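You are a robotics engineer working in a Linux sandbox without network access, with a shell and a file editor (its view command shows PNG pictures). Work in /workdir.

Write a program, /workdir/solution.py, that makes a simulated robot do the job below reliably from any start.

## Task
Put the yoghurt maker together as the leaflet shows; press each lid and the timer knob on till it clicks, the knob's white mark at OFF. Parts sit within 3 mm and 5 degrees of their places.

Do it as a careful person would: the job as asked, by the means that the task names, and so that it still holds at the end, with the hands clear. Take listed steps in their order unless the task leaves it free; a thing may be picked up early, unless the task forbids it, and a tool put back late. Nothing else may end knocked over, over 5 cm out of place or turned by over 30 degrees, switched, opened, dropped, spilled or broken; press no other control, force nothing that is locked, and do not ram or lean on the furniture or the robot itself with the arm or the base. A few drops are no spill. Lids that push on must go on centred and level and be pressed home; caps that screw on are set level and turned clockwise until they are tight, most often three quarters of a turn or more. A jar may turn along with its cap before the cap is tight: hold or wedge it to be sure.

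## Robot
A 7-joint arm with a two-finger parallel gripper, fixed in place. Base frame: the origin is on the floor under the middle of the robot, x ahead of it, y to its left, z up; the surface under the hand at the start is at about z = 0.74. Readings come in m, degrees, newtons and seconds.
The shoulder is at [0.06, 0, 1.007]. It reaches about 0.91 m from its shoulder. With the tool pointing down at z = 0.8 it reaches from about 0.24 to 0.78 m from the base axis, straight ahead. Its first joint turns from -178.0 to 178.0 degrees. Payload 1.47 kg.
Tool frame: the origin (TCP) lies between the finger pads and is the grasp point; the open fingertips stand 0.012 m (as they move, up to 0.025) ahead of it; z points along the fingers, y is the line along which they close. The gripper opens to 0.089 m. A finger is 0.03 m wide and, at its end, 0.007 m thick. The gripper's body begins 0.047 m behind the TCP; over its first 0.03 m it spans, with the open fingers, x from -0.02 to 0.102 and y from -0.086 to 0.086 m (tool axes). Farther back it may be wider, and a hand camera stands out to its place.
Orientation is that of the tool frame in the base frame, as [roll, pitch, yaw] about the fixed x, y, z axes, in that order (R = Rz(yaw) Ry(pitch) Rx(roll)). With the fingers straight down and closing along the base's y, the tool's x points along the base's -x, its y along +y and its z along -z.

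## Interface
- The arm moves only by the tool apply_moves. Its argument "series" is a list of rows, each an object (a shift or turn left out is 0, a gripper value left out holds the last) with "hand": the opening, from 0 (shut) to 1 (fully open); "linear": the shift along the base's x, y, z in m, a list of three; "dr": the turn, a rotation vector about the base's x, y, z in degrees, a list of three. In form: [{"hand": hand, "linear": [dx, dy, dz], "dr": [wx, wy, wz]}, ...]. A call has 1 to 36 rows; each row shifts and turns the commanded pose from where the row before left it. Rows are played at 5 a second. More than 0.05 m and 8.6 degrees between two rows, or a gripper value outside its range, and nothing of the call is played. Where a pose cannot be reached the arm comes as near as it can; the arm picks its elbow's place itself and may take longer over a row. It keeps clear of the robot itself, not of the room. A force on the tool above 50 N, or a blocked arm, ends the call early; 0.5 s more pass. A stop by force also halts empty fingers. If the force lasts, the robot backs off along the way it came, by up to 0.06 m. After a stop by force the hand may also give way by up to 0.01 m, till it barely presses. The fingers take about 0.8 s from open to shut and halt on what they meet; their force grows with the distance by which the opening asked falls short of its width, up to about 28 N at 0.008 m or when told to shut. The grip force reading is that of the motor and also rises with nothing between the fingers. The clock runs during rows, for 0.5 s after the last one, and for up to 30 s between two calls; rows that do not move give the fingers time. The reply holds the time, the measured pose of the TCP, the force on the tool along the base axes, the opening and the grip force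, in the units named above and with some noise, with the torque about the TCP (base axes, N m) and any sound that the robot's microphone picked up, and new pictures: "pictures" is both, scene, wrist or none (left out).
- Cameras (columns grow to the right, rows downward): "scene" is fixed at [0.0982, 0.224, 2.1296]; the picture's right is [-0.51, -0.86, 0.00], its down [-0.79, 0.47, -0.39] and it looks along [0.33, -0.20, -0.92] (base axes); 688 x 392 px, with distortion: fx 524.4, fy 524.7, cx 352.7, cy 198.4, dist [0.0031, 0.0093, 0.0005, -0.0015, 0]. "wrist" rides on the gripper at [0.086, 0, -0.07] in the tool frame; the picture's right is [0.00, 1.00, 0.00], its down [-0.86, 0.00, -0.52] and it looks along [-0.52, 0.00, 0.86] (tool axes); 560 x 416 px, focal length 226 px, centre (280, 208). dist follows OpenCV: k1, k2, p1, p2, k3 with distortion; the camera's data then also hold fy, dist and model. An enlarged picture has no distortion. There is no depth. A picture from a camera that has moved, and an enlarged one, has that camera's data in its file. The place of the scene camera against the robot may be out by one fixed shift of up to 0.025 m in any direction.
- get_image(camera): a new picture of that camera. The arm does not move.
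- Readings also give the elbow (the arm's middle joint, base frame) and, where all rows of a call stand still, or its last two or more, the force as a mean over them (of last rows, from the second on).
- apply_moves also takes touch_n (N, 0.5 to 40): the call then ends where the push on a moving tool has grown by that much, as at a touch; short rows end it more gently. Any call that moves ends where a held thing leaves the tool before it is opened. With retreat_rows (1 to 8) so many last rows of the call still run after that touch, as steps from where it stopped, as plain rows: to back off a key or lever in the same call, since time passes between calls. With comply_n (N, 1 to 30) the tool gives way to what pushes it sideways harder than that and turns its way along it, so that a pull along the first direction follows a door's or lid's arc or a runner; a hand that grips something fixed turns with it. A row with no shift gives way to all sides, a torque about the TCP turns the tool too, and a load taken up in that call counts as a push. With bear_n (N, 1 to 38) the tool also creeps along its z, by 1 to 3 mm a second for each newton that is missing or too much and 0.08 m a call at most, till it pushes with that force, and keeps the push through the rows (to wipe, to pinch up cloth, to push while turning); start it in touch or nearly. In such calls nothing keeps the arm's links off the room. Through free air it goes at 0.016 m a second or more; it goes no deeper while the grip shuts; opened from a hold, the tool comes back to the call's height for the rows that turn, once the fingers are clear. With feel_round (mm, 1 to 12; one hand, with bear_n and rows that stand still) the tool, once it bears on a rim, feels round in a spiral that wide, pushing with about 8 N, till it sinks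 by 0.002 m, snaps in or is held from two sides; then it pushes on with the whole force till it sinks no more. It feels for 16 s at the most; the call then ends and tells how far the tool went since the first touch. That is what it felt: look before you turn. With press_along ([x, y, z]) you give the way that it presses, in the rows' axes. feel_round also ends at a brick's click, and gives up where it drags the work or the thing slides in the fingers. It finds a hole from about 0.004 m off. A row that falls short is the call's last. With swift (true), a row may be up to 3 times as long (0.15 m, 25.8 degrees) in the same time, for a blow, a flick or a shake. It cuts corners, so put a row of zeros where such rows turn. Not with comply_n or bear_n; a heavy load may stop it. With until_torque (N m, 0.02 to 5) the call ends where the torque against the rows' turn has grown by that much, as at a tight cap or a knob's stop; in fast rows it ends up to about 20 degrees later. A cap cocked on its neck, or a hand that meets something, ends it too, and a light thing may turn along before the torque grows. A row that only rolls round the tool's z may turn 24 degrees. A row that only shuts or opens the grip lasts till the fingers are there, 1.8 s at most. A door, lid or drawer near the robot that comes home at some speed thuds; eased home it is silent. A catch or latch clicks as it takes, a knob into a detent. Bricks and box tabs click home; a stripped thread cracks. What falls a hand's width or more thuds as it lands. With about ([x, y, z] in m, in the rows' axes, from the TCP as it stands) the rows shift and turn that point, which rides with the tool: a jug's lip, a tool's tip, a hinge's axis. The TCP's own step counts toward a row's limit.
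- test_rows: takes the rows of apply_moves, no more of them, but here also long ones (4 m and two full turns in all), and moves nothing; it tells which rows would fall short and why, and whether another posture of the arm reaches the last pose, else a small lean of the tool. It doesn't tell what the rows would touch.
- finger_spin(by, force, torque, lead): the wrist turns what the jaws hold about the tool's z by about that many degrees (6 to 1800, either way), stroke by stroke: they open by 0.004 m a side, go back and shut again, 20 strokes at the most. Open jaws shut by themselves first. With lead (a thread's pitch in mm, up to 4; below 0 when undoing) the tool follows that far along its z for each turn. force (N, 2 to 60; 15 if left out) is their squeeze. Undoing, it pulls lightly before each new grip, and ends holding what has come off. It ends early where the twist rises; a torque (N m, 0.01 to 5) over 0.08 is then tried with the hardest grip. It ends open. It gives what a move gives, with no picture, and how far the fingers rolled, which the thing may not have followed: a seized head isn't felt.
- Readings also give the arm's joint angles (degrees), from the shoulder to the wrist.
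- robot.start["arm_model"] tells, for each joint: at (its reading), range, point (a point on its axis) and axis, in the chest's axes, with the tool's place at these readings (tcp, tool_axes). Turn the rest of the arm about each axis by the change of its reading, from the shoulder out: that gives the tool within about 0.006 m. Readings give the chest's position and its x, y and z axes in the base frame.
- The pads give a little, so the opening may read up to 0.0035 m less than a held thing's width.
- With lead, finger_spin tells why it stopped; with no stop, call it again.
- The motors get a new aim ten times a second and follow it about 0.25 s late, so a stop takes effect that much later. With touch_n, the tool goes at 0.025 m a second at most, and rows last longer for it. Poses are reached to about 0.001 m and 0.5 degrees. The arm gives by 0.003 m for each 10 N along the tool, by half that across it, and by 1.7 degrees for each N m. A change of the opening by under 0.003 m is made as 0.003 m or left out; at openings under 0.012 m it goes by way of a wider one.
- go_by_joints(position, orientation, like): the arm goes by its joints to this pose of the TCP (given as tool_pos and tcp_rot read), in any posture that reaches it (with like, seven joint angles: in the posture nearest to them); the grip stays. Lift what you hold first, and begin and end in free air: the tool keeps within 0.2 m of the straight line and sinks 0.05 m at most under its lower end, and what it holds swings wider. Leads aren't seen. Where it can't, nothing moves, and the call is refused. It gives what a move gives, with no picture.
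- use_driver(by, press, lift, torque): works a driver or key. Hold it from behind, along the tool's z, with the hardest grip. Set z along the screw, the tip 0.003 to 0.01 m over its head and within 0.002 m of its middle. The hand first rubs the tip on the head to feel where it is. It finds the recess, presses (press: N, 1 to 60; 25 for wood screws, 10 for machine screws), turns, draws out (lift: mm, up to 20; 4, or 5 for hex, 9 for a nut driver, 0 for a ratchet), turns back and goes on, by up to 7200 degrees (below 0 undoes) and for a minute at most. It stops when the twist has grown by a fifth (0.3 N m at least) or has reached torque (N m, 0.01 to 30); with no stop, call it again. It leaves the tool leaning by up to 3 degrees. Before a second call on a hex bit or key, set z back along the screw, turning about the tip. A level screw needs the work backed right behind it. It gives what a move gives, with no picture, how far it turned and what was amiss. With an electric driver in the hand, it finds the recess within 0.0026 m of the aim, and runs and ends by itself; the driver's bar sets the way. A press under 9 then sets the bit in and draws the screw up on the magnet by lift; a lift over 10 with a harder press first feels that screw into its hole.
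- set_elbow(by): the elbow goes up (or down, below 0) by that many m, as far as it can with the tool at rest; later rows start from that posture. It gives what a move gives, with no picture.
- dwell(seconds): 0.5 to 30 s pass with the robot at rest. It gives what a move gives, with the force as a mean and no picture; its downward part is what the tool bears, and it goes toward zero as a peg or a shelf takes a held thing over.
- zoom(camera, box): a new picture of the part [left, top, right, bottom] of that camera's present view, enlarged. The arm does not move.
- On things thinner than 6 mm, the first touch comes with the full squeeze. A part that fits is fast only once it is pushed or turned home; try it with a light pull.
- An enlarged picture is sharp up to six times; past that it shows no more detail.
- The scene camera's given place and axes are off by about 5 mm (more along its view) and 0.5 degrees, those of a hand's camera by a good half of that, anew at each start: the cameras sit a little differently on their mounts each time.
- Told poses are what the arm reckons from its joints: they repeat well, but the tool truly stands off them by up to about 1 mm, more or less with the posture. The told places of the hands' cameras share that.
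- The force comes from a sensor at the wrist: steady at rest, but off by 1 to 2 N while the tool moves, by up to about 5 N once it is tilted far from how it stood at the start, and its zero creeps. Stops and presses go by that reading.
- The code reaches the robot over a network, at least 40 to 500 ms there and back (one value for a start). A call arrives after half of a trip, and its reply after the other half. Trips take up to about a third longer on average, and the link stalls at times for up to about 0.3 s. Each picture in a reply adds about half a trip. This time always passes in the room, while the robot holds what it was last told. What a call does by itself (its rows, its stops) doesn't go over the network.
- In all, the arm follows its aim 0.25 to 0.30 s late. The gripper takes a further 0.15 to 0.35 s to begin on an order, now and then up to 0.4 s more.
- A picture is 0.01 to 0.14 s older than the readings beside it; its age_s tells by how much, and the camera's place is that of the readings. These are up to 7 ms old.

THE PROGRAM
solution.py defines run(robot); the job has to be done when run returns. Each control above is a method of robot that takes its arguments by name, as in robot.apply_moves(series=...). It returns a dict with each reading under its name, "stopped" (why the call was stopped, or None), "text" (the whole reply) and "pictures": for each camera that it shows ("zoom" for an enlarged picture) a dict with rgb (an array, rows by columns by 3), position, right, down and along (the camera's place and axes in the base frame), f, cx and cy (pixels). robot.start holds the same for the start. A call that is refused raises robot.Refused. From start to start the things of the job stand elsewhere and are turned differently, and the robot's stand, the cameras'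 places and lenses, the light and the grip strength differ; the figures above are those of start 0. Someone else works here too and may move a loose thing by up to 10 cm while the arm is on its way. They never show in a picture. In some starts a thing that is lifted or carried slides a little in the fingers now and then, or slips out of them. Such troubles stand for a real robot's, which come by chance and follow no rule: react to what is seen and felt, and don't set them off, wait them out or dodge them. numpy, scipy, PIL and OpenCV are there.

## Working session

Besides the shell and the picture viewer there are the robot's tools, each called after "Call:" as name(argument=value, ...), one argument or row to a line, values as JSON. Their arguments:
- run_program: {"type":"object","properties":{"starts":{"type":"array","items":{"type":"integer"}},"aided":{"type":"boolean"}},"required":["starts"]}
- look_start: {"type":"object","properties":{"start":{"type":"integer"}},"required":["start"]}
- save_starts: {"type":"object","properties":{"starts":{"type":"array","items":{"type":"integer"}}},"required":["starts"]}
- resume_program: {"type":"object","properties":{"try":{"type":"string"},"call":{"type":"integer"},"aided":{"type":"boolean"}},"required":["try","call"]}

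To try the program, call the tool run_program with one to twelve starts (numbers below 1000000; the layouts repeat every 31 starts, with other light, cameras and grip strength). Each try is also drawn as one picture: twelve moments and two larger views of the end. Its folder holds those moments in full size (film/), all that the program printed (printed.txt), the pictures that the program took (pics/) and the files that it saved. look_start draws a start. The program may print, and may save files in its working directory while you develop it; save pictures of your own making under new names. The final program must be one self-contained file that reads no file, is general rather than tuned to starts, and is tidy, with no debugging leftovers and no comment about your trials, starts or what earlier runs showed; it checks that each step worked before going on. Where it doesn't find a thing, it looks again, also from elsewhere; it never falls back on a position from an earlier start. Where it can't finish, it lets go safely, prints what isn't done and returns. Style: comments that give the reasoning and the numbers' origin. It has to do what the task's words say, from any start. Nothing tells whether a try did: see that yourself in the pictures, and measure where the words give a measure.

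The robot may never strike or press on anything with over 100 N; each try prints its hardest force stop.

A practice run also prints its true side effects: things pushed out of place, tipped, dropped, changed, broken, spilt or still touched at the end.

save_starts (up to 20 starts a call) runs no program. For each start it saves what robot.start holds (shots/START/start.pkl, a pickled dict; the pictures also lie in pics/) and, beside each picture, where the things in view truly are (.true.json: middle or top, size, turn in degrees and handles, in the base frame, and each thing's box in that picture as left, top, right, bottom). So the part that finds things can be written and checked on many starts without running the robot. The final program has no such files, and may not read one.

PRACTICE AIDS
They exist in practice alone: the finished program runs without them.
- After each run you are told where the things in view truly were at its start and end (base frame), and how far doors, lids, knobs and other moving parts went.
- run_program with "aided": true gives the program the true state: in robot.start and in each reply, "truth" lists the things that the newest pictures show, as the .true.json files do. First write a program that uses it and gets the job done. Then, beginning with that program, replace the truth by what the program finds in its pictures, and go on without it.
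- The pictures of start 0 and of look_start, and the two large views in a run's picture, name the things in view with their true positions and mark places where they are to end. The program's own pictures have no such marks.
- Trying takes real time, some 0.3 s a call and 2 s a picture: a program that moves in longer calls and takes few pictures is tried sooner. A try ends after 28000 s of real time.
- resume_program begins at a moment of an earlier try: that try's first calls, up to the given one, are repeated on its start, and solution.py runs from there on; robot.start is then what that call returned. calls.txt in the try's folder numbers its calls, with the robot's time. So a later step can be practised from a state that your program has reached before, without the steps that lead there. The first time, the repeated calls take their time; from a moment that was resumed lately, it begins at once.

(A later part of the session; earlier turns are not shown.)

```bash
cd /workdir; sed -n 330,620p src/e_job.py
```

```text
            self.arm.shift(UP * 2 * MM)
        self.arm.grip(width - 10 * MM)          # the full force comes at 8 mm
        if not -4 * MM < self.arm.gap - width < 2 * MM:
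            raise Trouble(f"the fingers did not close on the {kind.name}")
        if stands:      # with the table's height known, this look is more exact than any in the air
            pose, picture = self.locate(kind, pose, 4 * MM)
            grip = np.linalg.inv(pose) @ picture.tool
        self.holding, self.width = kind, width
        self.held = self.seen_held = np.linalg.inv(grip)
        if stands:
            self.seen_held = self.fit_held(picture)[0]
        note("held", (self.held - np.linalg.inv(hand) @ part)[:3, 3] / MM, self.arm.gap / MM)
        self.loose = [(other, p) for other, p in self.loose if p is not part]
        if not self.arm.shift(UP * lift, 0.02):
            raise Trouble(f"lifting the {kind.name} failed ({self.arm.stopped})")
        self.check_hold()

    def hand_for(self, goal, height=0.0):
        return shifted(goal @ np.linalg.inv(self.held), UP * height)

    def land(self, goal):
        """Lowers the held part till it touches; returns how far above the goal that was.

        The last stretch is slow, because a hard landing springs the arm outward.
        """
        def height():
            return (self.arm.pose @ self.held - goal)[2, 3]

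        if height() < 4 * MM or self.lower(height() - 3 * MM, 2 * MM, 4):
            self.lower(8 * MM, 0.7 * MM, 3)
        return height()

    def push(self, force, steps, done):
        """Bears down with up to that force, in small steps, till `done()`; returns the way pushed.

        The arm bends outward under load and would drag the work along, so each
        step also yields to the sideways force. It gives by 0.3 mm for each newton.
        """
        zero, pushed = self.arm.force, np.zeros(3)
        for _ in range(steps):
            step = ((self.arm.force - zero - UP * force) * 0.3 * MM).clip(-2 * MM, 2 * MM)
            if done() or not self.arm.shift(step, 1.2 * MM):
                break
            pushed += step
        return pushed

    def let_go(self):
        self.holding = None
        self.arm.grip(self.width + OPEN_TO_LEAVE)

    def set_down(self):
        """Puts the held part on a bare stretch of the table, upright if the grip allows."""
        kind, lift = self.holding, self.safe_height() - self.table
        goal = plan_putting(kind, self.held, self.width, self.room(), self.top_view.margin, self.rng)
        if goal is None:
            raise Trouble(f"there is no place to put the {kind.name} down")
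        note("PUT", kind.name, goal[:2, 3], lean_of(goal), 180 - lean_of(self.hand_for(goal)), twist_of(self.hand_for(goal)))
        self.travel(self.hand_for(goal, lift))
        self.arm.nudge(self.check_hold(), self.hand_for(goal, lift))
        if not self.lower(lift - 25 * MM) or self.land(goal) > 10 * MM:
            self.loose.append((kind, goal))     # till the next survey, that spot counts as taken
            raise Trouble(f"the {kind.name} met something before it reached the table")
        note("put", (self.arm.pose @ self.held - goal)[:3, 3] / MM, self.arm.force)
        self.let_go()
        self.loose.insert(0, (kind, settled(kind, goal, self.table)))
        self.arm.shift(UP * lift, 0.02)

    def ease_on(self, goal):
        """The knob has hardly any play, but the spindle's 2 mm chamfer guides it under a light push.

        Returns how far above the goal it ends. At 18 N it would slide in the fingers.
        """
        level = self.arm.pose[2, 3] - 2.5 * MM
        pushed = self.push(8, 12, lambda: self.arm.pose[2, 3] < level)
        note("eased", pushed / MM, (self.arm.pose @ self.held - goal)[:3, 3] / MM, self.arm.force)
        if self.arm.pose[2, 3] < level:
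            return self.land(goal)
        self.arm.shift(-pushed, 4 * MM)
        return np.inf

    def set_in(self, spin):
        """Lowers the held part into its place, turned by `spin`, and lets go."""
        kind = self.holding
        entry, tolerance = np.array(ENTRY[kind]) * MM
        sight = self.sight_dial if kind is KNOB else self.sight_base

        def goal():
            return self.base @ self.place_of(kind) @ spin

        lift = self.safe_height() - goal()[2, 3]
        self.travel(self.hand_for(goal(), lift))
        tool = self.check_hold()
        self.arm.nudge(tool if kind is RACK else sight(), self.hand_for(goal(), lift))   # a rack hides the rim
        if not self.lower(lift - entry):
            raise Trouble(f"the {kind.name} met something on its way down")
        tool = self.check_hold()
        self.arm.nudge(tool if kind is DOME else sight(), self.hand_for(goal(), entry))  # so does a low dome
        middle = self.arm.pose[:3, 3]
        # The fits have about 1 mm of play; if it catches on the edge, try round about.
        for offset in np.vstack([np.zeros(3), 1.3 * MM * circle(4), 2.6 * MM * circle(7)]):
            if offset.any():
                self.arm.shift(UP * 4 * MM)
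                self.arm.shift((middle + offset - self.arm.pose[:3, 3]) * [1, 1, 0])
            short = self.land(goal())
            note("touch", offset / MM, (self.arm.pose @ self.held - goal())[:3, 3] / MM, self.arm.force)
            if kind is KNOB and short > tolerance:
                short = self.ease_on(goal())
            if short < -4 * MM:
                raise Trouble(f"the {kind.name} found nothing to rest on")
            if short < tolerance:
                break
        else:
            raise Trouble(f"the {kind.name} won't go in")
        self.let_go()

    def mark_error(self, goal):
        """How far the mark of the knob on the spindle is turned from OFF."""
        picture = self.view_of(KNOB, goal, 5 * MM)
        knob, support = fit_outline([picture], KNOB, goal, [2 * MM, 2 * MM, MM, 0, 0, 0], reach=3 * MM)
        knob = read_mark(picture, knob)
        if knob is None:
            raise Trouble("the knob is not seen on the spindle")
        note("mark error", wrap(yaw_of(knob) - yaw_of(goal)), support, (knob - goal)[:3, 3] / MM)
        return wrap(yaw_of(knob) - yaw_of(goal))

    def align_mark(self, goal):
        """The knob can roll a little between the pads. Till it is pressed on, it turns freely on the spindle."""
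        for _ in range(3):
            error = self.mark_error(goal)
            if abs(error) < 1.5:
                return
            self.arm.grip(KNOB.width - 10 * MM)
            self.arm.nudge(self.arm.pose, goal @ upright(np.zeros(3), -error) @ np.linalg.inv(goal) @ self.arm.pose)
            self.let_go()

    def press_home(self, kind, pose):
        """Presses till it clicks; with the shut fingertips, since a held part would slide in the fingers first.

        Flat fingertips would turn the loose knob as the arm bends, so they lean
        both ways and meet its middle with one corner, 14 and 4 mm off their own.
        """
        top, yaw, room = carry(pose, UP * kind.height), yaw_of(self.arm.pose), self.room()
        lean = 8 * (kind is KNOB)

        def pressing(tilt, roll):
            axes = hand_axes(yaw, tilt) @ turn([roll, 0, 0])
            corner = np.append(-np.sign(axes[2, :2].round(6)) * [14 * MM, 4 * MM], fingertip(0))
            return make_pose(top - axes @ corner, axes)

        for tilt in range(lean, STEEPEST[kind] + 1, 4):
            hand = max(pressing(tilt, lean), pressing(tilt, -lean), key=lambda hand: room.hand_clearance(hand, 0))
            above = shifted(hand, UP * 15 * MM)
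            if self.arm.spare_reach(above) > 6 * MM and room.hand_clearance(hand, 0) > 2 * MM:
                break
        self.arm.rise(above[2, 3] + 3 * MM, 0.015)
        self.arm.grip(0.0)
        self.arm.go(above)
        clicks = self.arm.clicks
        self.lower(12 * MM, 2 * MM)
        note("tips", tilt, (self.arm.pose - hand)[:3, 3] / MM, room.hand_clearance(hand, 0) / MM)
        pushed = self.push(PRESS_LIMIT, 26, lambda: self.arm.clicks > clicks)
        note("press", (self.arm.pose - hand)[:3, 3] / MM, self.arm.force, self.arm.clicks - clicks)
        self.arm.shift(-pushed, 4 * MM)
        return self.arm.clicks > clicks

    def free_hand(self):
        """Backs away upward, and puts whatever is still held on the table."""
        self.arm.rest()
        if self.holding and self.arm.gap > self.width - 5 * MM:
            foot = hull_of(self.holding, self.arm.pose @ self.held)[:, 2].min()
            self.arm.rise(self.arm.pose[2, 3] + self.safe_height() - foot, 0.02)
            self.check_hold()
            self.set_down()
            return
        self.holding = None
        if self.arm.gap > self.arm.opening + 2 * MM:    # something else is between the fingers
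            self.arm.grip(self.arm.gap + OPEN_TO_LEAVE)
        if self.base is not None:
            self.arm.rise(self.safe_height() + 30 * MM, 0.02)

    # -------------------------------------------------------------- the steps

    def move_aside(self, kind, part):
        """Takes an awkward or fallen part to where it is easier to take; tells whether it could be gripped."""
        plan = plan_lifting(kind, part, self.room(part), self.rng, self.failures)
        if plan:
            note("ASIDE", kind.name, part[:3, 3], lean_of(part), "tilt", 180 - lean_of(plan[0]), "twist", twist_of(plan[0]), plan[1])
            self.take(kind, part, *plan)
            self.set_down()
        return plan is not None

    def make_way(self, kind, part):
        """Moves a part that can't go straight into its place, or else one of its neighbours."""
        neighbours = sorted(((other, pose) for other, pose in self.loose if pose is not part),
                            key=lambda neighbour: apart(neighbour[1], part) - neighbour[0].radius)
        if self.move_aside(kind, part):
            return
        for other, pose in neighbours[:3]:
            self.examine(other, pose)
            if self.move_aside(other, pose):
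                return
        raise Trouble(f"the hand can't get at the {kind.name}")

    def check_rack(self):
        """Every later step relies on it, and it alone has nothing that guides its turn."""
        self.rack = self.place_of(RACK)
        self.sight_base()
        if abs(yaw_of(self.rack)) > 3:
            raise Trouble("the rack is turned off its place")

    def advance(self, kind):
        """Fits the next loose part of this kind, or does one move that leads to that."""
        part = next((pose for other, pose in self.loose if other is kind), None)
        if part is None:
            raise Trouble(f"no {kind.name} was found")
        self.examine(kind, part)
        goal = self.base @ self.place_of(kind)
        miss = np.linalg.norm(carry(part, kind.middle) - carry(goal, kind.middle))
        if kind in (JAR, LID, DOME) and miss < 4 * MM and lean_of(part) < 10:
            note("ADOPTED")
            # It has slipped into its place by itself, and is round, so its turn doesn't matter.
            self.loose = [(other, pose) for other, pose in self.loose if pose is not part]
        else:
            plan = self.stands(kind, part) and plan_fitting(kind, part, goal, self.room(part), STEEPEST[kind])
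            if not plan:
                self.make_way(kind, part)
                return
            note("PLAN", kind.name, part[:2, 3], 180 - lean_of(plan[0]), twist_of(plan[0]))
            self.take(kind, part, plan[0], kind.width)
            self.set_in(plan[1])
        goal = self.base @ self.place_of(kind)
        if kind is KNOB:
            self.align_mark(goal)
        if kind in (LID, KNOB) and not (self.press_home(kind, goal) or self.press_home(kind, goal)):
            if self.failures < 4:
                raise Trouble(f"the {kind.name} has not clicked")
            self.undone.append(f"a {kind.name} is on but has not clicked")
        self.arm.rise(max(self.safe_height(), goal[2, 3] + kind.height + 18 * MM) + 30 * MM, 0.02)
        if kind is RACK:
            self.check_rack()
        self.fitted.append((kind, self.place_of(kind)))
        self.failures = 0

    def fit_all(self, kind):
        """One step of the leaflet; tells whether it is done. After any trouble all is looked at anew."""
        fresh, rounds = False, 0
        while self.count(kind) < kind.count and rounds < MOST_ROUNDS:
            before = self.count(kind)
            try:
                if not fresh:
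                    self.free_hand()
                    self.survey(kind)
                fresh = True
                self.advance(kind)
            except Trouble as why:
                print(f"Looking again: {why}.")
                fresh, self.failures = False, self.failures + 1
            rounds = 0 if self.count(kind) > before else rounds + 1
        return self.count(kind) == kind.count

    def check_mark(self):
        """The last look. The knob is not turned any more, since that would set the timer."""
        with suppress(Trouble):
            self.arm.grip(FULL_GAP)
            if abs(self.mark_error(self.base @ self.place_of(KNOB))) < 5:
                return
        self.undone.append("the knob's mark is not seen at OFF")

    def withdraw(self):
        """Leaves the hand empty and well clear of everything."""
        for _ in range(3):
            with suppress(Trouble):
                self.free_hand()
        with suppress(Trouble):
            if self.holding:    # no place was found for it, so it goes down where it is
                self.lower(self.arm.pose[2, 3] - self.table)
                self.let_go()
            self.arm.rise(self.table + 0.3)


def run(robot):
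    job = Job(robot)
    if all(job.fit_all(kind) for kind in KINDS):
        job.check_mark()
    job.withdraw()
    job.undone += [f"{kind.count - job.count(kind)} x {kind.name} not in place"
                   for kind in KINDS if job.count(kind) < kind.count]
    print("Not done: " + "; ".join(job.undone) + "." if job.undone else "The yoghurt maker is put together.")
```

```bash
cd /workdir; sed -n 1,330p src/b_vision.py
```

```text
# ------------------------------------------------------------------ pictures

class Picture:
    """A picture of the hand camera, with the camera's corrected place."""

    def __init__(self, data, mount, gap, table_colour=None):
        self.rgb = data["rgb"].astype(np.float32)
        self.size = np.array(self.rgb.shape[1::-1])
        self.focal, self.centre = data["f"], np.array([data["cx"], data["cy"]])
        told = Rotation.from_matrix([data["right"], data["down"], data["along"]]).as_matrix()
        axes = told.T @ CAMERA_AXES
        self.tool = make_pose(data["position"] - axes @ CAMERA_PLACE, axes)
        self.gap = gap
        self.remount(mount)

        # Ratios of colours don't change with shade, and against the blue table
        # they don't change with the colour cast either. White lies at warm
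        # +0.145 and tint 0, the glass at tint +0.02 to +0.07, the green parts at
        # tint +0.6, the lids at warm +0.8.
        self.smooth = cv2.GaussianBlur(self.rgb, (0, 0), 1.0)
        red, green, blue = np.moveaxis(np.log(self.smooth + 4), -1, 0)
        colour = np.stack([(red - blue) / 2, green - (red + blue) / 2])
        self.light = (red + green + blue) / 3
        self.table_colour = self._table_colour(colour) if table_colour is None else table_colour
        self.warm, self.tint = colour - self.table_colour[:, None, None]

    def _table_colour(self, colour):
        """The table is the bluest thing that fills much of a wide view."""
        lit = colour[:, self.light > np.median(self.light) - 0.5]
        return np.median(lit[:, lit[0] < np.percentile(lit[0], 10) + 0.05], axis=1)

    def remount(self, mount):
        """`mount`: the camera's shift and turn off its nominal place (tool axes)."""
        self.eye = carry(self.tool, CAMERA_PLACE + mount[:3])
        self.axes = CAMERA_AXES @ (self.tool[:3, :3] @ turn(mount[3:])).T

    def project(self, points):
        seen = (points - self.eye) @ self.axes.T
        return self.centre + self.focal * seen[..., :2] / np.maximum(seen[..., 2:], 1e-3)

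    def pixel_size(self, point):
        return (point - self.eye) @ self.axes[2] / self.focal

    def sample(self, image, pixels, outside=0.0):
        at = (pixels - 0.5).astype(np.float32)      # pixel centres lie at +0.5
        flat = at.reshape(len(at), -1, 2)
        values = cv2.remap(image.astype(np.float32), flat[..., 0], flat[..., 1],
                           cv2.INTER_LINEAR, borderValue=outside)
        return values.reshape(at.shape[:-1])

    @cached_property
    def clear(self):
        """Where the view is not blocked by the hand itself."""
        mask = np.ones(self.rgb.shape[:2], np.uint8)
        for box in finger_boxes(self.gap):
            corners = self.project(carry(self.tool, box_points(box, 1.0)))
            cv2.fillConvexPoly(mask, cv2.convexHull(np.int32(corners.clip(-1e4, 1e4))), 0)
        # The camera's own bracket cuts the view off from 35 degrees below its axis on.
        mask[max(0, int(self.centre[1] + 0.7 * self.focal)):] = 0
        mask[:2], mask[-2:], mask[:, :2], mask[:, -2:] = 0, 0, 0, 0
        return mask

    def hide(self, kind, pose):
        """Takes a part in the foreground out of the clear view."""
        points = np.concatenate([circle(48) * (kind.radius + MM) + UP * z
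                                 for z in (0, kind.solid[0][1] * MM)])
        pixels = self.project(carry(pose, points)).clip(-1e4, 1e4)
        cv2.fillConvexPoly(self.clear, cv2.convexHull(np.int32(pixels)), 0)

    @cached_property
    def masks(self):
        """Which pixels have the colour of the table and of each part."""
        plain = np.abs(self.tint) < 0.12
        blue = plain & (self.warm < 0.08) & (self.clear > 0)
        light = self.light - np.median(self.light[blue] if blue.any() else self.light)
        dark = light < -0.7
        green = (self.tint > 0.3) & (self.warm < 0.4)
        return {"table": blue & ~dark,
                "white": plain & (self.warm > 0.09) & (light > -0.5),
                "rack": green, "dome": green,
                "lid": (self.warm > 0.45) & (self.tint > 0.15),
                "knob": (plain & (self.warm > 0.05)) * (-light / 0.5).clip(0, 1),
                "jar": np.where(plain & ~dark, self.tint / 0.04, 0).clip(-1, 1)}

    def evidence(self, name):
        """+1 where a pixel looks like this part, -1 where not, 0 where it can't tell.

        Glass in front of the rack has a tint of 0.1 to 0.2, the bare rack 0.3 or more.
        """
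        if name == "jar":
            image = np.minimum((self.tint - 0.02) / 0.015, (0.27 - self.tint) / 0.05)
            image[self.smooth.max(-1) > 235] = 0        # the lamps' glints
        elif name == "lid":
            image = (self.warm - 0.28) / 0.08           # through glass a lid is half as warm
        elif name == "dome":
            image = (self.tint - 0.42) / 0.06           # the handle has 0.55, the rack under the dome 0.35
        else:
            image = 2.0 * self.masks[name] - 1
        return np.float32(image.clip(-1, 1) * self.clear)

    def contrast(self, name):
        """An image that is higher on this part than beside it.

        It is linear in the pixel values where it can be, so that an edge lies
        halfway down the step, and scaled so that a plain edge is a step of 1.
        """
        red, green, blue = np.moveaxis(self.smooth, -1, 0)
        if name == "jar":       # greener than the table, less green than the rack
            return np.minimum(self.tint / 0.02, (0.45 - self.tint) / 0.1)
        if name == "lid":
            return ((red + green) / 2 - blue) / 40
        if name == "knob":
            return -(red + green + blue) / 100
        if name == "base":
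            return (red - blue * np.exp(2 * self.table_colour[0])) / 20
        return (green - (red + blue) / 2) / 20


# ------------------------------------------------------------------ finding parts

CELL = 3 * MM
GRID = np.stack(np.meshgrid(np.arange(0.15, 1.05, CELL), np.arange(-0.8, 0.8, CELL),
                            indexing="ij"), -1)     # all that the arm can reach


class TopView:
    """Several pictures laid over each other as seen from straight above."""

    def __init__(self, pictures, table):
        self.pictures, self.table = pictures, table

    def layer(self, name, height):
        """A colour's share of each cell at that height, and where any picture sees."""
        points = np.dstack([GRID, np.full(GRID.shape[:2], self.table + height)])
        total, seen = np.zeros((2,) + GRID.shape[:2], np.float32)
        for picture in self.pictures:
            pixels = picture.project(points)
            # Steep views smear tall things least, so they count most.
            rays = points - picture.eye
            weight = (rays[..., 2] ** 2 / (rays ** 2).sum(-1)) ** 3
            weight *= picture.sample(cv2.erode(picture.clear, np.ones((15, 15))), pixels)
            total += weight * picture.sample(picture.masks[name], pixels)
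            seen += weight
        return total / np.maximum(seen, 1e-6), (seen > 1e-3).astype(np.float32)

    @staticmethod
    def mean(layer, inner, outer):
        """A layer's mean over a ring round each cell; 0 where under half is seen."""
        reach = int(outer / CELL) + 1
        distance = np.hypot(*np.mgrid[-reach:reach + 1, -reach:reach + 1]) * CELL
        ring = ((distance >= inner) & (distance <= outer)).astype(np.float32)
        total, seen = (cv2.filter2D(image, -1, ring / ring.sum(), borderType=cv2.BORDER_CONSTANT)
                       for image in layer)
        return np.where(seen > 0.5, total / np.maximum(seen, 0.5), 0)

    @cached_property
    def margin(self):
        """How far each cell lies inside the table's edge."""
        blue = ndimage.binary_opening(self.layer("table", 0.0)[0] > 0.5, iterations=3)
        labels, count = ndimage.label(blue)
        top = np.zeros(blue.shape, np.uint8)
        if count:
            cells = np.argwhere(labels == 1 + np.bincount(labels[blue] - 1).argmax())
            cv2.fillConvexPoly(top, cv2.convexHull(np.int32(cells[:, ::-1])), 1)
        return ndimage.distance_transform_edt(np.pad(top, 1))[1:-1, 1:-1] * CELL

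    def peaks(self, score, least, spacing, count):
        places = []
        score = cv2.GaussianBlur(score.astype(np.float32), (0, 0), 1.0)
        while len(places) < count and score.max() > least:
            near = np.linalg.norm(GRID - GRID.reshape(-1, 2)[score.argmax()], axis=-1) < spacing
            top = near & (score > 0.9 * score.max())
            places.append(np.append(GRID[top].mean(0), self.table))
            score[near] = 0
        return places

    def find_base(self, old=None):
        """A white ring with table round it; the timer sticks out on one side.

        Jars hide much of the ring, so a filled base is only sought near its old place.
        """
        white = self.layer("white", RIM_EDGE)
        table = self.layer("table", RIM_EDGE)
        score = (self.mean(white, 0.095, 0.108) * self.mean(table, 0.114, 0.13)
                 * (1 - self.mean(table, 0, 0.095)))
        if old is not None:
            score *= np.linalg.norm(GRID - old[:2, 3], axis=-1) < 0.12
        for place in self.peaks(score, 0.15, 0.2, 1):
            white, table = self.layer("white", DIAL_HEIGHT), self.layer("table", DIAL_HEIGHT)
            # Only the timer has table on both its sides; the leaflet is wider.
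            pod, free = self.mean(white, 0, 0.026), self.mean(table, 0, 0.012)
            yaws = np.arange(0.0, 360, 1)
            probes = np.array([[0.138, 0, 0], [0.145, 0.052, 0], [0.145, -0.052, 0]])
            cells = np.stack([carry(upright(place, yaw), probes)[:, :2] for yaw in yaws])
            cells = ((cells - GRID[0, 0]) / CELL).T
            fit = [ndimage.map_coordinates(image, cells[:, k], order=1)
                   for k, image in enumerate((pod, free, free))]
            fit = fit[0] * (fit[1] + fit[2])
            if fit.max() > 0.5:
                return upright(place, heading(circle(360)[fit > 0.9 * fit.max()].sum(0)))
        return None

    def find(self, kind, count, base, least):
        """Rough poses of the parts of one kind that are loose on the table.

        Each is a patch of its colour and size. Table must show round it, which
        rules out the leaflet's drawings and whatever lies on other tables.
        `least` is the share of the patch that must have the colour.
        """
        # (height of the patch, its radius, the ring of table round it), in mm
        height, radius, inner, outer = np.array(
            {"rack": (21, 95, 103, 120), "jar": (35, 24, 42, 56), "lid": (12, 27, 36, 48),
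             "dome": (88, 14, 28, 50), "knob": (12, 12, 22, 36)}[kind.name]) * MM
        own = self.layer(kind.name, height)
        score = self.mean(own, 0, radius) - self.mean(own, inner, outer).clip(0)
        score *= self.mean(self.layer("table", height), inner, outer) > 1.6 * least
        score *= self.margin > 25 * MM
        score *= np.linalg.norm(GRID - base[:2, 3], axis=-1) > RIM_RADIUS + radius / 2
        places = self.peaks(score, least, 1.7 * radius, count)
        return [upright(p, self._rack_yaw(own[0], p) if kind is RACK else 0) for p in places]

    @staticmethod
    def _rack_yaw(green, place):
        """The holes are the five dips in the green along their circle."""
        cells = (place[:2] + HOLE_CIRCLE * circle(120)[:, :2] - GRID[0, 0]) / CELL
        wave = np.fft.fft(-ndimage.map_coordinates(green, cells.T, order=1))[JARS]
        return -np.degrees(np.angle(wave)) / JARS

    def find_leaflet(self, base):
        """The two ends of the leaflet's foot: the long straight edge of white near the base."""
        white, _ = self.layer("white", 0.0)
        local = carry(np.linalg.inv(base), np.dstack([GRID, GRID[..., 0]]))
        distance = np.linalg.norm(local[..., :2], axis=-1)
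        behind = (white > 0.5) & (distance > 0.14) & (distance < 0.32) & (local[..., 0] < 0)
        labels, count = ndimage.label(ndimage.binary_opening(
            ndimage.binary_closing(behind, iterations=2), iterations=2))
        if not count:
            return None
        points = GRID[labels == 1 + np.bincount(labels[labels > 0] - 1).argmax()]
        hull = cv2.approxPolyDP(cv2.convexHull(np.float32(points)), 0.01, True)[:, 0]
        edges = [np.array(e) for e in zip(hull, np.roll(hull, 1, 0)) if np.linalg.norm(e[0] - e[1]) > 0.15]
        return min(edges, key=lambda e: np.linalg.norm(e.mean(0) - base[:2, 3]), default=None)


# ------------------------------------------------------------------ fitting outlines

def silhouette(picture, pose, profile, count=160):
    """Points (in the part's frame) along a round body's outline, and its normals in the picture."""
    points = np.concatenate([circle(96) * r + UP * z for r, z in profile]) * MM
    pixels = picture.project(carry(pose, points))
    hull = cv2.convexHull(np.float32(pixels), returnPoints=False).ravel()
    points, pixels = points[np.append(hull, hull[0])], pixels[np.append(hull, hull[0])]
    sides = np.diff(pixels, axis=0)
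    lengths = np.linalg.norm(sides, axis=1)
    marks = np.append(0, np.cumsum(lengths))
    along = (np.arange(count) + 0.5) * marks[-1] / count
    side = np.searchsorted(marks, along) - 1
    share = ((along - marks[side]) / lengths[side])[:, None]
    normals = sides[side][:, ::-1] * [1, -1] / lengths[side, None]
    normals *= np.sign(((pixels[side] - pixels.mean(0)) * normals).sum(1))[:, None]
    return points[side] * (1 - share) + points[side + 1] * share, normals


def brink(picture, pose, middle, radius, count):
    """The stretch of a circular edge whose wall is hidden, so that the top ends sharply.

    A negative radius stands for a hole.
    """
    outward = circle(count)
    points = middle + radius * outward
    world = carry(pose, points)
    pixels = picture.project(world)
    along = picture.project(carry(pose, points + np.cross(UP, outward) * 1e-4)) - pixels
    normals = along[:, ::-1] * [1, -1] / np.linalg.norm(along, axis=1, keepdims=True)
    ahead = picture.project(carry(pose, points + outward * 1e-4)) - pixels
    normals *= np.sign((ahead * normals).sum(1))[:, None]
    hidden = ((picture.eye - world) * (outward @ pose[:3, :3].T)).sum(1) < 0
    return points[hidden], normals[hidden]


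def hole_middles(rack):
    return carry(rack, HOLE_CIRCLE * circle(JARS))


def outline(picture, kind, pose):
    """The edges of a part (None: the base) that this picture can show."""
    if kind is None:
        pieces = [brink(picture, pose, UP * RIM_EDGE, RIM_RADIUS, 160)]
    elif kind is RACK:
        pieces = [brink(picture, pose, UP * RACK_TOP, RACK_RADIUS, 120)]
        pieces += [brink(picture, pose, middle + UP * RACK_TOP, -HOLE_RADIUS, 48)
                   for middle in hole_middles(np.eye(4))]
    else:
        pieces = [silhouette(picture, pose, kind.outline)]
    points, normals = (np.concatenate(column) for column in zip(*pieces))
    pixels = picture.project(carry(pose, points))
    free = np.ones(len(points), bool)
    for step in (-4, 4):
        free &= picture.sample(picture.clear, pixels + step * normals) > 0.99
    return points[free], normals[free]


def drop_across(picture, image, pixels, normals):
    """How far the image falls over 3 px outward."""
    return (picture.sample(image, pixels - 1.5 * normals, np.nan)
            - picture.sample(image, pixels + 1.5 * normals, np.nan))


def best_shift(picture, image, pixels, normals, reach):
    """The shift of a whole outline that lays most of it on edges, faint or strong."""
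    best = np.zeros(2)
    for span in (reach, reach / 8):
        steps = np.linspace(-span, span, 25)
        shifts = best + np.stack(np.meshgrid(steps, steps), -1).reshape(-1, 2)
        blurred = cv2.GaussianBlur(image, (0, 0), max(0.5, span / 16))
        drop = drop_across(picture, blurred, pixels + shifts[:, None], normals * max(1, span / 16))
        best = shifts[np.tanh(2 * np.nan_to_num(drop)).sum(1).argmax()]
    return best


def trace(picture, image, pixels, normals, span):
    """The steepest fall along each normal: where it is, and whether it is a real edge."""
    steps = np.arange(-span, span + 0.25, 0.5)
    across = normals[:, None]
    drop = np.nan_to_num(drop_across(picture, image, pixels[:, None] + across * steps[:, None], across))
    drop = ndimage.gaussian_filter1d(drop, 1.0, axis=1, mode="nearest")
    peak, rows = drop.argmax(1), np.arange(len(drop))
    inner = peak.clip(1, len(steps) - 2)
    before, top, after = (drop[rows, inner + k] for k in (-1, 0, 1))
    nudge = ((after - before) / (2 * (2 * top - before - after) + 1e-9)).clip(-1, 1)
```

```bash
cd /workdir; sed -n 330,600p src/b_vision.py; cat dev/debug.py dev/x_fall.py
```

```text
    nudge = ((after - before) / (2 * (2 * top - before - after) + 1e-9)).clip(-1, 1)
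    return pixels + normals * (steps[inner] + 0.5 * nudge)[:, None], (top > 0.25) & (peak == inner)


class Edges:
    """The edges that a picture shows near a part's outline; `reach` lets the whole outline shift first."""

    def __init__(self, picture, kind, pose, span, reach):
        points, normals = outline(picture, kind, pose)
        pixels, real = picture.project(carry(pose, points)), np.zeros(len(points), bool)
        if len(points) >= 20:
            image = picture.contrast(kind.name if kind else "base")
            if reach:
                size = picture.pixel_size(carry(pose, points).mean(0))
                pixels += best_shift(picture, image, pixels, normals, reach / size)
            pixels, real = trace(picture, image, pixels, normals, span)
        self.picture, self.sought = picture, len(points)
        self.points, self.normals, self.pixels = points[real], normals[real], pixels[real]

    def misses(self, pose):
        return ((self.picture.project(carry(pose, self.points)) - self.pixels) * self.normals).sum(1)


def support_of(edges, pose):
    """The share of the outline that lies within 1.5 px of an edge."""
    return sum(np.sum(np.abs(e.misses(pose)) < 1.5) for e in edges) / max(20, sum(e.sought for e in edges))


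def fit_outline(pictures, kind, guess, spread, axes=None, reach=8 * MM):
    """Moves a part's model onto its edges in the pictures; returns its pose and its support.

    `spread`: how far it may shift (m) along, and turn about, each of `axes`.
    """
    axes = np.eye(3) if axes is None else axes
    pivot = carry(guess, UP * (kind.tips if kind else 0))

    def moved(x):
        swing = turn(axes @ x[3:])
        return make_pose(pivot + axes @ x[:3] + swing @ (guess[:3, 3] - pivot), swing @ guess[:3, :3])

    pose = guess
    for stage, span in enumerate((5, 4, 2.5, 2.5)):
        edges = [Edges(picture, kind, pose, span, reach * (stage == 0)) for picture in pictures]
        pose = moved(least_squares(lambda x: np.concatenate([e.misses(moved(x)) for e in edges]),
                                   np.zeros(6), np.maximum(spread, 1e-6), 1.5 if stage == 0 else 0.8, 8))
    return pose, support_of(edges, pose)


def read_dial(picture, base, reach):
    """Finds the dial's words: their numbers in DIAL_WORDS and their places in the picture."""
    step = 0.2 * MM
    line = np.arange(-0.04 - reach, 0.04 + reach, step)
    x, y = np.meshgrid(SPINDLE[0] + line, line, indexing="ij")
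    pixels = picture.project(carry(base, np.dstack([x, y, np.full_like(x, DIAL_HEIGHT)])))
    grey = picture.sample(picture.rgb[..., 1], pixels)
    clear = picture.sample(picture.clear, pixels)
    # Ink is what is darker than its surroundings and under 3 mm thick.
    paper = cv2.morphologyEx(cv2.GaussianBlur(grey, (0, 0), 1), cv2.MORPH_CLOSE, np.ones((15, 15)))
    ink = (1 - grey / np.maximum(paper, 1) - 0.05).clip(0) * clear

    def window(word, margin):
        return (np.abs(x - word[0]) < word[2] + margin) & (np.abs(y - word[1]) < word[3] + margin)

    pattern = sum(2.0 * window(word, 0) - window(word, 2 * MM) for word in DIAL_WORDS)
    border = int(reach / step)
    match = cv2.matchTemplate(np.float32(ink), np.float32(pattern[border:-border, border:-border]), cv2.TM_CCORR)
    offset = (np.array(np.unravel_index(match.argmax(), match.shape)) - border) * step
    numbers, places = [], []
    for number, word in enumerate(DIAL_WORDS):
        word = word + np.append(offset, [0, 0])
        for _ in range(3):
            inside = window(word, 1.2 * MM)
            weight = ink * inside + 1e-9
            word[:2] = np.average(x, weights=weight), np.average(y, weights=weight)
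        # A word counts if it is wholly in view, with bare white dial round it.
        frame = window(word, 2 * MM) & ~inside
        if (inside.any() and clear[inside].min() > 0.99 and ink[inside].mean() > 0.015
                and ink[frame].mean() < 0.15 * ink[inside].mean()
                and np.abs(word[:2] - DIAL_WORDS[number, :2] - offset).max() < 2 * MM):
            numbers.append(number)
            places.append(picture.project(carry(base, [word[0], word[1], DIAL_HEIGHT])))
    return numbers, np.reshape(places, (-1, 2))


def fit_base(pictures, base, mount, spread, reach=10 * MM):
    """Fits the base's rim and dial in all pictures, and the camera's mount along with them.

    `spread`: how far off the base's x, y, z and yaw and the mount's six values may be.
    Returns the base's pose, the mount, the share of the rim on edges and the
    number of words that agree.
    """
    start = np.concatenate([base[:3, 3], [yaw_of(base)], mount])
    spread = np.maximum(spread, 1e-7)
    words = np.column_stack([DIAL_WORDS[:, :2], np.full(len(DIAL_WORDS), DIAL_HEIGHT)])

    def base_for(x):
        for picture in pictures:
            picture.remount(x[4:])
        return upright(x[:3], x[3])

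    def word_misses(base):
        return np.concatenate([picture.project(carry(base, words[numbers])) - places
                               for picture, (numbers, places) in zip(pictures, dials)])

    def residuals(x):
        base = base_for(x)      # a word is as telling as five edge points
        return np.concatenate([e.misses(base) for e in edges] + [word_misses(base).ravel()] * 5)

    base = base_for(start)
    for stage, span in enumerate((6, 4, 2.5)):
        edges = [Edges(picture, None, base, span, reach * (stage == 0)) for picture in pictures]
        dials = [read_dial(picture, base, reach if stage < 2 else 3 * MM) for picture in pictures]
        x = least_squares(residuals, start, spread, (3, 1.5, 0.8)[stage], 8)
        base = base_for(x)
    return base, x[4:], support_of(edges, base), int(np.sum(np.linalg.norm(word_misses(base), axis=1) < 2.5))


def read_mark(picture, knob):
    """The knob's pose, turned so that its x axis runs out along the white mark; None if that isn't seen.

    The mark is a bar 2.4 mm wide. A finger's shadow may dim a part of it, so
    each cut across it is judged by itself.
    """
    along, across = np.arange(4, 11.1, 0.25) * MM, np.linspace(-3, 3, 61) * MM
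    strip = np.stack(np.meshgrid(along, across, KNOB.height, indexing="ij"), -1)[:, :, 0]

    def cuts(yaw):
        """How much lighter than both its ends each cut is; NaN where the hand hides it."""
        pixels = picture.project(carry(knob @ upright(np.zeros(3), yaw), strip))
        light = picture.sample(picture.light, pixels)
        light[picture.sample(picture.clear, pixels).min(1) < 0.99] = np.nan
        return light - np.maximum(light[:, :1], light[:, -1:])

    yaw = max(range(0, 360, 3), key=lambda yaw: np.nansum(cuts(yaw)[:, 25:36]))
    light = cuts(yaw)
    seen = light.max(1) > 0.4       # half as bright again; in the open it is over twice as bright
    if seen.mean() < 0.7:
        return None
    weights = (light[seen] - light[seen].max(1, keepdims=True) / 2).clip(0)
    slope = np.polyfit(along[seen], weights @ across / weights.sum(1), 1)[0]
    return knob @ upright(np.zeros(3), yaw + np.degrees(np.arctan(slope)))


# ------------------------------------------------------------------ fallen parts

@cache
def skin(kind):
    """Patches of equal area over a part's coloured surface: their middles and normals."""
    def spiral(count):      # the golden angle spreads points evenly
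        angles = np.arange(count) * np.pi * (3 - np.sqrt(5))
        return np.stack([np.cos(angles), np.sin(angles), 0 * angles], 1), (np.arange(count)[:, None] + 0.5) / count

    if kind is RACK:
        outward, share = spiral(500)
        points = outward * np.sqrt(share) * RACK_RADIUS + UP * RACK_TOP
        points = points[np.linalg.norm(points[:, None] - hole_middles(np.eye(4)), axis=-1).min(1) > HOLE_RADIUS]
        return points, np.tile(UP, (len(points), 1))
    radii, heights = np.array(kind.outline).T * MM
    length = heights[-1] - heights[0]
    outward, share = spiral(int(300 * length / (length + radii[1])))
    levels = heights[0] + share * length
    points, normals = [outward * np.interp(levels, heights, radii) + UP * levels], [outward]
    outward, share = spiral((300 - len(outward)) // 2)
    for end in (0, -1):
        points.append(outward * np.sqrt(share) * radii[end] + UP * heights[end])
        normals.append(np.tile(UP, (len(outward), 1)))
    return np.concatenate(points), np.concatenate(normals)


def fit_solid(pictures, kind, low, high):
    """Finds a part in any attitude, with its middle between two corners.

    It is laid so as to cover as much of its colour as it can in all pictures, and
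    nothing else: the best of many random poses climb in ever smaller steps, and
    the worst drop out. Returns the pose and the mean evidence under it.
    """
    points, normals = skin(kind)
    middle, rng = points.mean(0), np.random.default_rng(0)
    points, size = points - middle, np.linalg.norm(points - middle, axis=1).max()
    evidence = [picture.evidence(kind.name) for picture in pictures]

    def rate(places, axes, blur):
        world, facing = places[:, None] + points @ axes.transpose(0, 2, 1), normals @ axes.transpose(0, 2, 1)
        covered, area = 0, 0
        for picture, image in zip(pictures, evidence):
            rays = picture.eye - world
            seen = np.abs((facing * rays).sum(-1)) / (rays ** 2).sum(-1) ** 1.5     # a patch's solid angle
            image = cv2.GaussianBlur(image, (0, 0), blur / picture.pixel_size(high))
            covered, area = covered + (seen * picture.sample(image, picture.project(world))).sum(1), area + seen.sum(1)
        return covered, area

    places, axes = rng.uniform(low, high, (8000, 3)), Rotation.random(8000, rng).as_matrix()
    score, area = rate(places, axes, 4 * MM)
    for step, count in zip(np.geomspace(8, 0.3, 24) * MM, np.geomspace(150, 6, 24).astype(int)):
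        best = np.argsort(-score)[:count]
        jumps = rng.normal(size=(count, 16, 6)) * step
        jumps[:, 0] = 0
        places = (places[best, None] + jumps[..., :3]).reshape(-1, 3).clip(low, high)
        axes = turn(np.degrees(jumps[..., 3:].reshape(-1, 3) / size)) @ axes[best].repeat(16, 0)
        score, area = rate(places, axes, max(step / 2, size / 30))
        best = score.reshape(count, 16).argmax(1) + 16 * np.arange(count)
        places, axes, score, area = places[best], axes[best], score[best], area[best]
    best = score.argmax()
    return make_pose(places[best] - axes[best] @ middle, axes[best]), score[best] / area[best]




def right_way(picture, kind, pose):
    """Above 0 if the end that faces the camera looks as it should, below 0 if like the other end."""
    view = picture.eye - carry(pose, kind.middle)
    facing = view @ pose[:3, 2] / np.linalg.norm(view)
    disc = np.concatenate([circle(60) * share for share in (0.2, 0.4, 0.57, 0.72, 0.85)])
    pixels = picture.project(carry(pose, disc * kind.radius + UP * kind.height * (facing > 0)))
    clear = picture.sample(picture.clear, pixels) > 0.99
    if kind not in (LID, KNOB) or abs(facing) < 0.2 or clear.mean() < 0.7:
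        return 0.0
    light, (x, y) = picture.sample(picture.light, pixels)[clear], disc[clear, :2].T
    if kind is KNOB:        # the mark is over twice as bright as the knob
        top = light.max() - np.median(light) > 0.6
    else:                   # a lid's top is lit evenly to within 7%; its hollow has shadows of 11% and more
        terms = np.stack([x ** 0, x, y, x * x, y * y, x * y], 1)
        top = np.std(light - terms @ np.linalg.lstsq(terms, light, rcond=None)[0]) < 0.09
    return facing if top else -facing


def find_fallen(pictures, kind, low, high, table):
    """The pose of a part that may lie in any way, with its middle between two corners, or None.

    Its colour gives the place and roughly the axis. The outlines then choose
    between that pose, its reverse, and the ways of resting on the table there.
    """
    rough, evidence = fit_solid(pictures, kind, low, high)
    note("solid", kind.name, carry(rough, kind.middle) / MM, lean_of(rough), evidence)
    if evidence < 0.3:
        return None
    middle = carry(rough, kind.middle)

    def turned(axes):
        return make_pose(middle - axes @ kind.middle, axes)

    tilted = [rough, turned(rough[:3, :3] @ turn([180, 0, 0]))]
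    level = [turned(np.eye(3)), turned(turn([180, 0, 0]))]
    if kind is KNOB:        # it is nearly as long as wide, so its colour doesn't show its axis
        level += [turned(turn(UP * yaw) @ turn([0, 90, 0])) for yaw in range(0, 360, 30)]
        tilted += level
    elif kind is DOME:      # nor does this one's handle
        tilted = level
    else:
        level = tilted
    guesses = [(pose, [3 * MM] * 3 + [8, 8, 8], 0.0) for pose in tilted]
    # Resting is the likelier way, and fits with less freedom, so it gets a lead.
    guesses += [(pose, [3 * MM, 3 * MM, 0, 0, 0, 10], 0.15) for pose in (settled(kind, p, table) for p in level)
                if np.linalg.norm(carry(pose, kind.middle) - middle) < 10 * MM]
    best, found = -np.inf, None
    for guess, spread, lead in guesses:
        if kind.rolls or lean_of(guess) < 60:
            pose, support = fit_outline(pictures, kind, guess, spread, reach=6 * MM)
            if support < 0.45:      # glass before the rack and other glass has no clean outline
                if lead or kind is not JAR:
                    continue
                pose, support = guess, 0.3
            score = support + lead + 0.07 * pose[2, 2] + 0.2 * sum(right_way(p, kind, pose) for p in pictures)
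            note("  guess", lean_of(guess), lean_of(pose), lead, support, score)
            if score > best:
                best, found = score, pose
    return found

# ---- dev only
import pickle as _pk, time as _tm
np.set_printoptions(precision=2,suppress=True,linewidth=200)
_NAME={'rack':'rack','jar':'jar','lid':'lid','cover':'dome','knob':'knob','base':'base','leaflet':'leaflet'}
class Rec:
    def __init__(s,r):
        s.r=r; s.start=r.start; s.Refused=r.Refused; s.n=0; s.truth=r.start.get('truth'); s.f=open('rec.pkl','wb'); s.log=open('log.txt','w'); s._save('start',{},r.start)
    def _save(s,name,k,rep):
        rep=dict(rep)
        if rep.get('pictures'): rep['pictures']={c:dict(p,rgb=cv2.imencode('.png',p['rgb'])[1]) for c,p in rep['pictures'].items()}
        _pk.dump((name,k,rep),s.f); s.f.flush()
    def __getattr__(s,name):
        f=getattr(s.r,name)
        def g(**k):
            s.n+=1; rep=f(**k); s._save(name,k,rep)
            if rep.get('truth'): s.truth=rep['truth']
            a={x:y for x,y in k.items() if x!='series'}
            if 'series' in k: a['n']=len(k['series']); a['d']=np.round(np.sum([r.get('linear',[0,0,0]) for r in k['series']],0)*1000,1).tolist(); a['h']=round(k['series'][-1].get('hand',-1)*88.8,1)
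            extra=[l for l in rep['text'].split('\n') if not l.startswith(('t:','tool_pos','tcp_rot','wrist_force','moment','finger_gap','grip_force','joint','elbow','chest','truth'))]
            if name in('zoom','get_image'): s.log.write(f'{s.n} {name}\n')
            else: s.log.write(f"{s.n} {name[:5]} {a} t={rep.get('t')} p={rep.get('tool_pos')} F={rep.get('wrist_force')} gap={rep.get('finger_gap')} q={np.round(rep.get('joint angles',[0])).astype(int).tolist()} {' / '.join(extra)[:300]}\n")
            s.log.flush(); return rep
        return g
_R=[None]
def note(*a): print(f'[{_R[0].n}]',*[round(float(x),2) if isinstance(x,(float,np.floating)) else x for x in a],flush=True)
def keep(picture,kind,guess,pose):
    _pk.dump((picture.tool,picture.gap,kind.name if kind else None,guess,pose,_R[0].n),_R[1]); _R[1].flush()
def audit(kind,tool,held):
    T=[t for t in (_R[0].truth or []) if _NAME.get(t['name'].split()[-1])==kind.name]
    if not T: return
    mid=carry(tool@held,UP*kind.height/2); t=min(T,key=lambda t:np.linalg.norm(mid-t['centre']))
    d=(np.array(t['centre'])-mid)*1000
    note('  truth' if np.linalg.norm(d)<2 and abs(t['tilt']-lean_of(tool@held))<2.5 else '  TRUTH OFF',d@tool[:3,:3],t['tilt'],round(lean_of(tool@held)))
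def audit_part(kind,pose):
    T=[t for t in (_R[0].truth or []) if _NAME.get(t['name'].split()[-1])==kind.name]
    if pose is None or not T: note('FOUND',kind.name,None if pose is None else (carry(pose,kind.middle)*1000,round(lean_of(pose)))); return
    mid=carry(pose,UP*kind.height/2); t=min(T,key=lambda t:np.linalg.norm(mid-t['centre']))
    note('FOUND',kind.name,mid*1000,'lean',lean_of(pose),'err',(np.array(t['centre'])-mid)*1000,'true tilt',t['tilt'])
_run=run; _Job=Job; _J=[None]
class Job(_Job):
    def __init__(s,r): super().__init__(r); _J[0]=s
def run(robot):
    import sys
    sys.stdout=open('out.txt','w',buffering=1)
    robot=Rec(robot); _R[:]=[robot,open('keep.pkl','wb')]
    try: _run(robot)
    finally:
        j=_J[0]; _pk.dump((j.base,j.mount,j.table_colour),open('cal.pkl','wb')); sys.stdout.flush()
# ---- dev only: lets parts fall on purpose, to practise the recovery
_JobB=Job
class Job(_JobB):
    def __init__(s,r):
        super().__init__(r); s.xr=np.random.default_rng(int(abs(r.start['tool_pos'][0])*1e4)+int(abs(r.start['tool_pos'][1])*1e4)+SEED); s.dropped={}
    def set_in(s,spin):
        k=s.holding; key=(k.name,s.count(k))
        if key in s.dropped or s.xr.random()>PDROP[k.name]: s.dropped[key]=1; return super().set_in(spin)
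        s.dropped[key]=1; mode=s.xr.choice(MODES if k.rolls else ['here','way','near'])
        goal=s.base@s.place_of(k)@spin; end=s.hand_for(goal,s.safe_height()-goal[2,3]); way=(s.arm.pose-end)[:3,3]*[1,1,0]; n=0
        if mode=='way': s.travel(shifted(end,way*s.xr.uniform(0.15,0.7)))
        if mode=='near': s.travel(shifted(end,way/np.linalg.norm(way)*s.xr.choice([0.001,0.005,0.02,0.05])))
        if mode=='flip':
            spot=plan_putting(k,s.held,s.width,s.room(),s.top_view.margin,s.xr)[:3,3]
            s.travel(make_pose(spot+UP*0.16,hand_axes(bearing(spot),20)))
            s.arm.play([(np.zeros(3),turn(UP*bearing(spot))@[0,-5.5,0])]*10); n=int(s.xr.choice([4,8]))
            s.arm.play([(np.zeros(3),s.arm.pose[:3,2]*20)]*n); s.arm.shift(-UP*0.04)
        s.holding=None; s.arm.grip(FULL_GAP); s.arm.rest(2)
        if n: s.arm.shift(UP*0.06); s.arm.play([(np.zeros(3),-s.arm.pose[:3,2]*20)]*n)
        note('=== DROP',k.name,mode,s.arm.pose[:3,3]); raise Trouble('injected')
SEED=1; MODES=["here","way","near","flip","flip"]; PDROP={"rack":.5,"jar":.25,"lid":.3,"dome":.3,"knob":.9}
```

```bash
cd /workdir; ls runs | tail -20; for d in runs/020_*; do echo "== $d"; grep -n -B3 -A1 "refused" $d/out.txt | head -12 | cut -c1-260; done
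```

```text
016_start10
016_start13
016_start6
017_start11
017_start12
017_start14
017_start15
018_start10
018_start13
018_start15
019_start13
019_start44
020_start33
020_start35
020_start36
020_start38
020_start39
020_start41
020_start44
020_start45
== runs/020_start33
88-[168] MOVED IN HAND [ 1.57 -0.33  1.06]
89-[168]   truth [ 0.65  0.46 -0.55] 90 90
90-[168] PUT jar [ 0.53 -0.36] 0.0 61.8 0.03
91:Looking again: go_by_joints was refused: it found no way there; nothing moved.
92-[172] hold jar 0.09 [-0.    0.01 -0.  ] 0.9 52.8
93-[172]   truth [0.87 0.81 0.23] 90 90
94-[172] PUT jar [ 0.59 -0.28] 0.0 61.8 0.03
95:Looking again: go_by_joints was refused: it found no way there; nothing moved.
96-[176] hold jar 0.05 [-0.   -0.08 -0.  ] 0.84 52.8
97-[176]   truth [ 0.73  0.48 -0.15] 90 90
98-[176] PUT jar [ 0.55 -0.34] 0.0 61.8 0.03
99:Looking again: go_by_joints was refused: it found no way there; nothing moved.
== runs/020_start35
125-[237] MOVED IN HAND [-1.33  0.27 -1.26]
126-[237]   truth [ 0.78 -0.02 -0.33] 90 90
127-[237] PUT jar [ 0.61 -0.23] 0.0 62.04 -0.03
128:Looking again: go_by_joints was refused: it found no way there; nothing moved.
129-[241] hold jar 0.04 [ 0.   -0.05  0.  ] 0.86 52.8
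130-[241]   truth [ 1.44  0.3  -0.14] 90 90
131-[241] PUT jar [ 0.61 -0.23] 0.0 62.04 -0.03
132:Looking again: go_by_joints was refused: it found no way there; nothing moved.
133-[245] hold jar 0.41 [0.   0.12 0.  ] 0.87 52.8
134-[245]   truth [ 1.51  0.21 -0.15] 90 90
135-[245] PUT jar [ 0.57 -0.3 ] 0.0 62.04 -0.03
136:Looking again: go_by_joints was refused: it found no way there; nothing moved.
== runs/020_start36
371-[733] hold knob 1.43 [-0.    0.49 -0.  ] 0.64 28.0
372-[733]   TRUTH OFF [-2.    0.15 -0.4 ] 89 90
373-[733] PUT knob [ 0.61 -0.23] 0.0 62.0 0.0
374:Looking again: go_by_joints was refused: it found no way there; nothing moved.
375-[737] hold knob 1.3 [0.   1.36 0.  ] 0.93 28.0
376-[737] MOVED IN HAND [-1.13 -0.47  0.38]
377-[737]   truth [-0.79  0.57 -1.24] 89 89
378-[737] PUT knob [0.53 0.36] 0.0 60.64 0.05
379:Looking again: go_by_joints was refused: it found no way there; nothing moved.
380-[741] hold knob 0.4 [-0.  -1.3 -0. ] 0.72 28.0
381-[741]   truth [-1.01  0.03 -0.33] 89 89
382-[741] PUT knob [0.57 0.31] 0.0 60.64 0.05
== runs/020_start38
101-[219] hold jar 0.86 [-0.    0.31 -0.  ] 0.92 52.7
102-[219]   truth [ 1.39 -0.43  0.99] 90 90
103-[219] PUT jar [ 0.57 -0.3 ] 0.0 62.0 0.0
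104:Looking again: go_by_joints was refused: it found no way there; nothing moved.
105-[223] hold jar 0.82 [-0.    0.19 -0.  ] 0.93 52.7
106-[223]   TRUTH OFF [ 1.9  -0.78  1.47] 90 90
107-[223] PUT jar [ 0.59 -0.27] 0.0 62.0 0.0
108:Looking again: go_by_joints was refused: it found no way there; nothing moved.
109-[227] hold jar 0.8 [-0.    0.21 -0.  ] 0.97 52.7
110-[227]   TRUTH OFF [1.87 0.12 1.51] 90 90
111-[227] PUT jar [ 0.57 -0.3 ] 0.0 62.0 0.0
112:Looking again: go_by_joints was refused: it found no way there; nothing moved.
== runs/020_start39
158-[382] hold jar 0.9 [ 0.   -0.08  0.  ] 0.83 52.8
159-[382]   truth [-1.42  0.43 -0.18] 90 90
160-[382] PUT jar [ 0.55 -0.34] 0.0 62.0 0.0
161:Looking again: go_by_joints was refused: it found no way there; nothing moved.
162-[386] hold jar 1.08 [ 0.   -0.18  0.  ] 0.86 52.8
163-[386] MOVED IN HAND [-0.94 -0.21  0.49]
164-[386]   truth [-0.39  0.97 -0.59] 90 90
165-[386] PUT jar [ 0.53 -0.36] 0.0 62.18 0.02
166:Looking again: go_by_joints was refused: it found no way there; nothing moved.
167-[390] hold jar 0.21 [0.   0.24 0.  ] 0.91 52.8
168-[390]   truth [ 0.54  0.85 -0.84] 90 90
169-[390] PUT jar [ 0.53 -0.36] 0.0 62.18 0.02
== runs/020_start41
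== runs/020_start44
111-[223] hold jar 0.24 [-0.  -0.3 -0. ] 0.94 54.0
112-[223]   truth [-1.19 -0.39  0.92] 90 90
113-[223] PUT jar [ 0.57 -0.3 ] 0.0 62.0 0.0
114:Looking again: go_by_joints was refused: it found no way there; nothing moved.
115-[227] hold jar 0.48 [-0.   -0.73 -0.  ] 0.92 54.0
116-[227]   truth [-0.57 -0.65  1.54] 90 90
117-[227] PUT jar [ 0.57 -0.3 ] 0.0 62.0 0.0
118:Looking again: go_by_joints was refused: it found no way there; nothing moved.
119-[231] hold jar 0.3 [-0.   -0.44 -0.  ] 0.94 54.0
120-[231]   truth [-0.26 -0.32  1.61] 90 90
121-[231] PUT jar [ 0.57 -0.3 ] 0.0 62.0 0.0
122:Looking again: go_by_joints was refused: it found no way there; nothing moved.
== runs/020_start45
209-[419] hold jar 0.78 [-0.    0.04 -0.  ] 0.95 54.0
210-[419]   truth [ 1.4  -0.55  0.94] 90 90
211-[419] PUT jar [ 0.55 -0.32] 0.0 62.0 0.0
212:Looking again: go_by_joints was refused: it found no way there; nothing moved.
213-[423] hold jar 0.66 [-0.   -0.22 -0.  ] 0.96 54.0
--
397-[822] MOVED IN HAND [-2.06  0.08 -0.76]
398-[822]   truth [-0.01  0.06  0.58] 92 94
399-[822] PUT knob [0.57 0.31] 1.47 64.0 -0.01
400:Looking again: go_by_joints was refused: it found no way there; nothing moved.
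401-[826] hold knob 0.76 [ 0.   -1.58  0.  ] 0.96 27.7
402-[826]   truth [ 0.61 -0.36  0.87] 92 94
```

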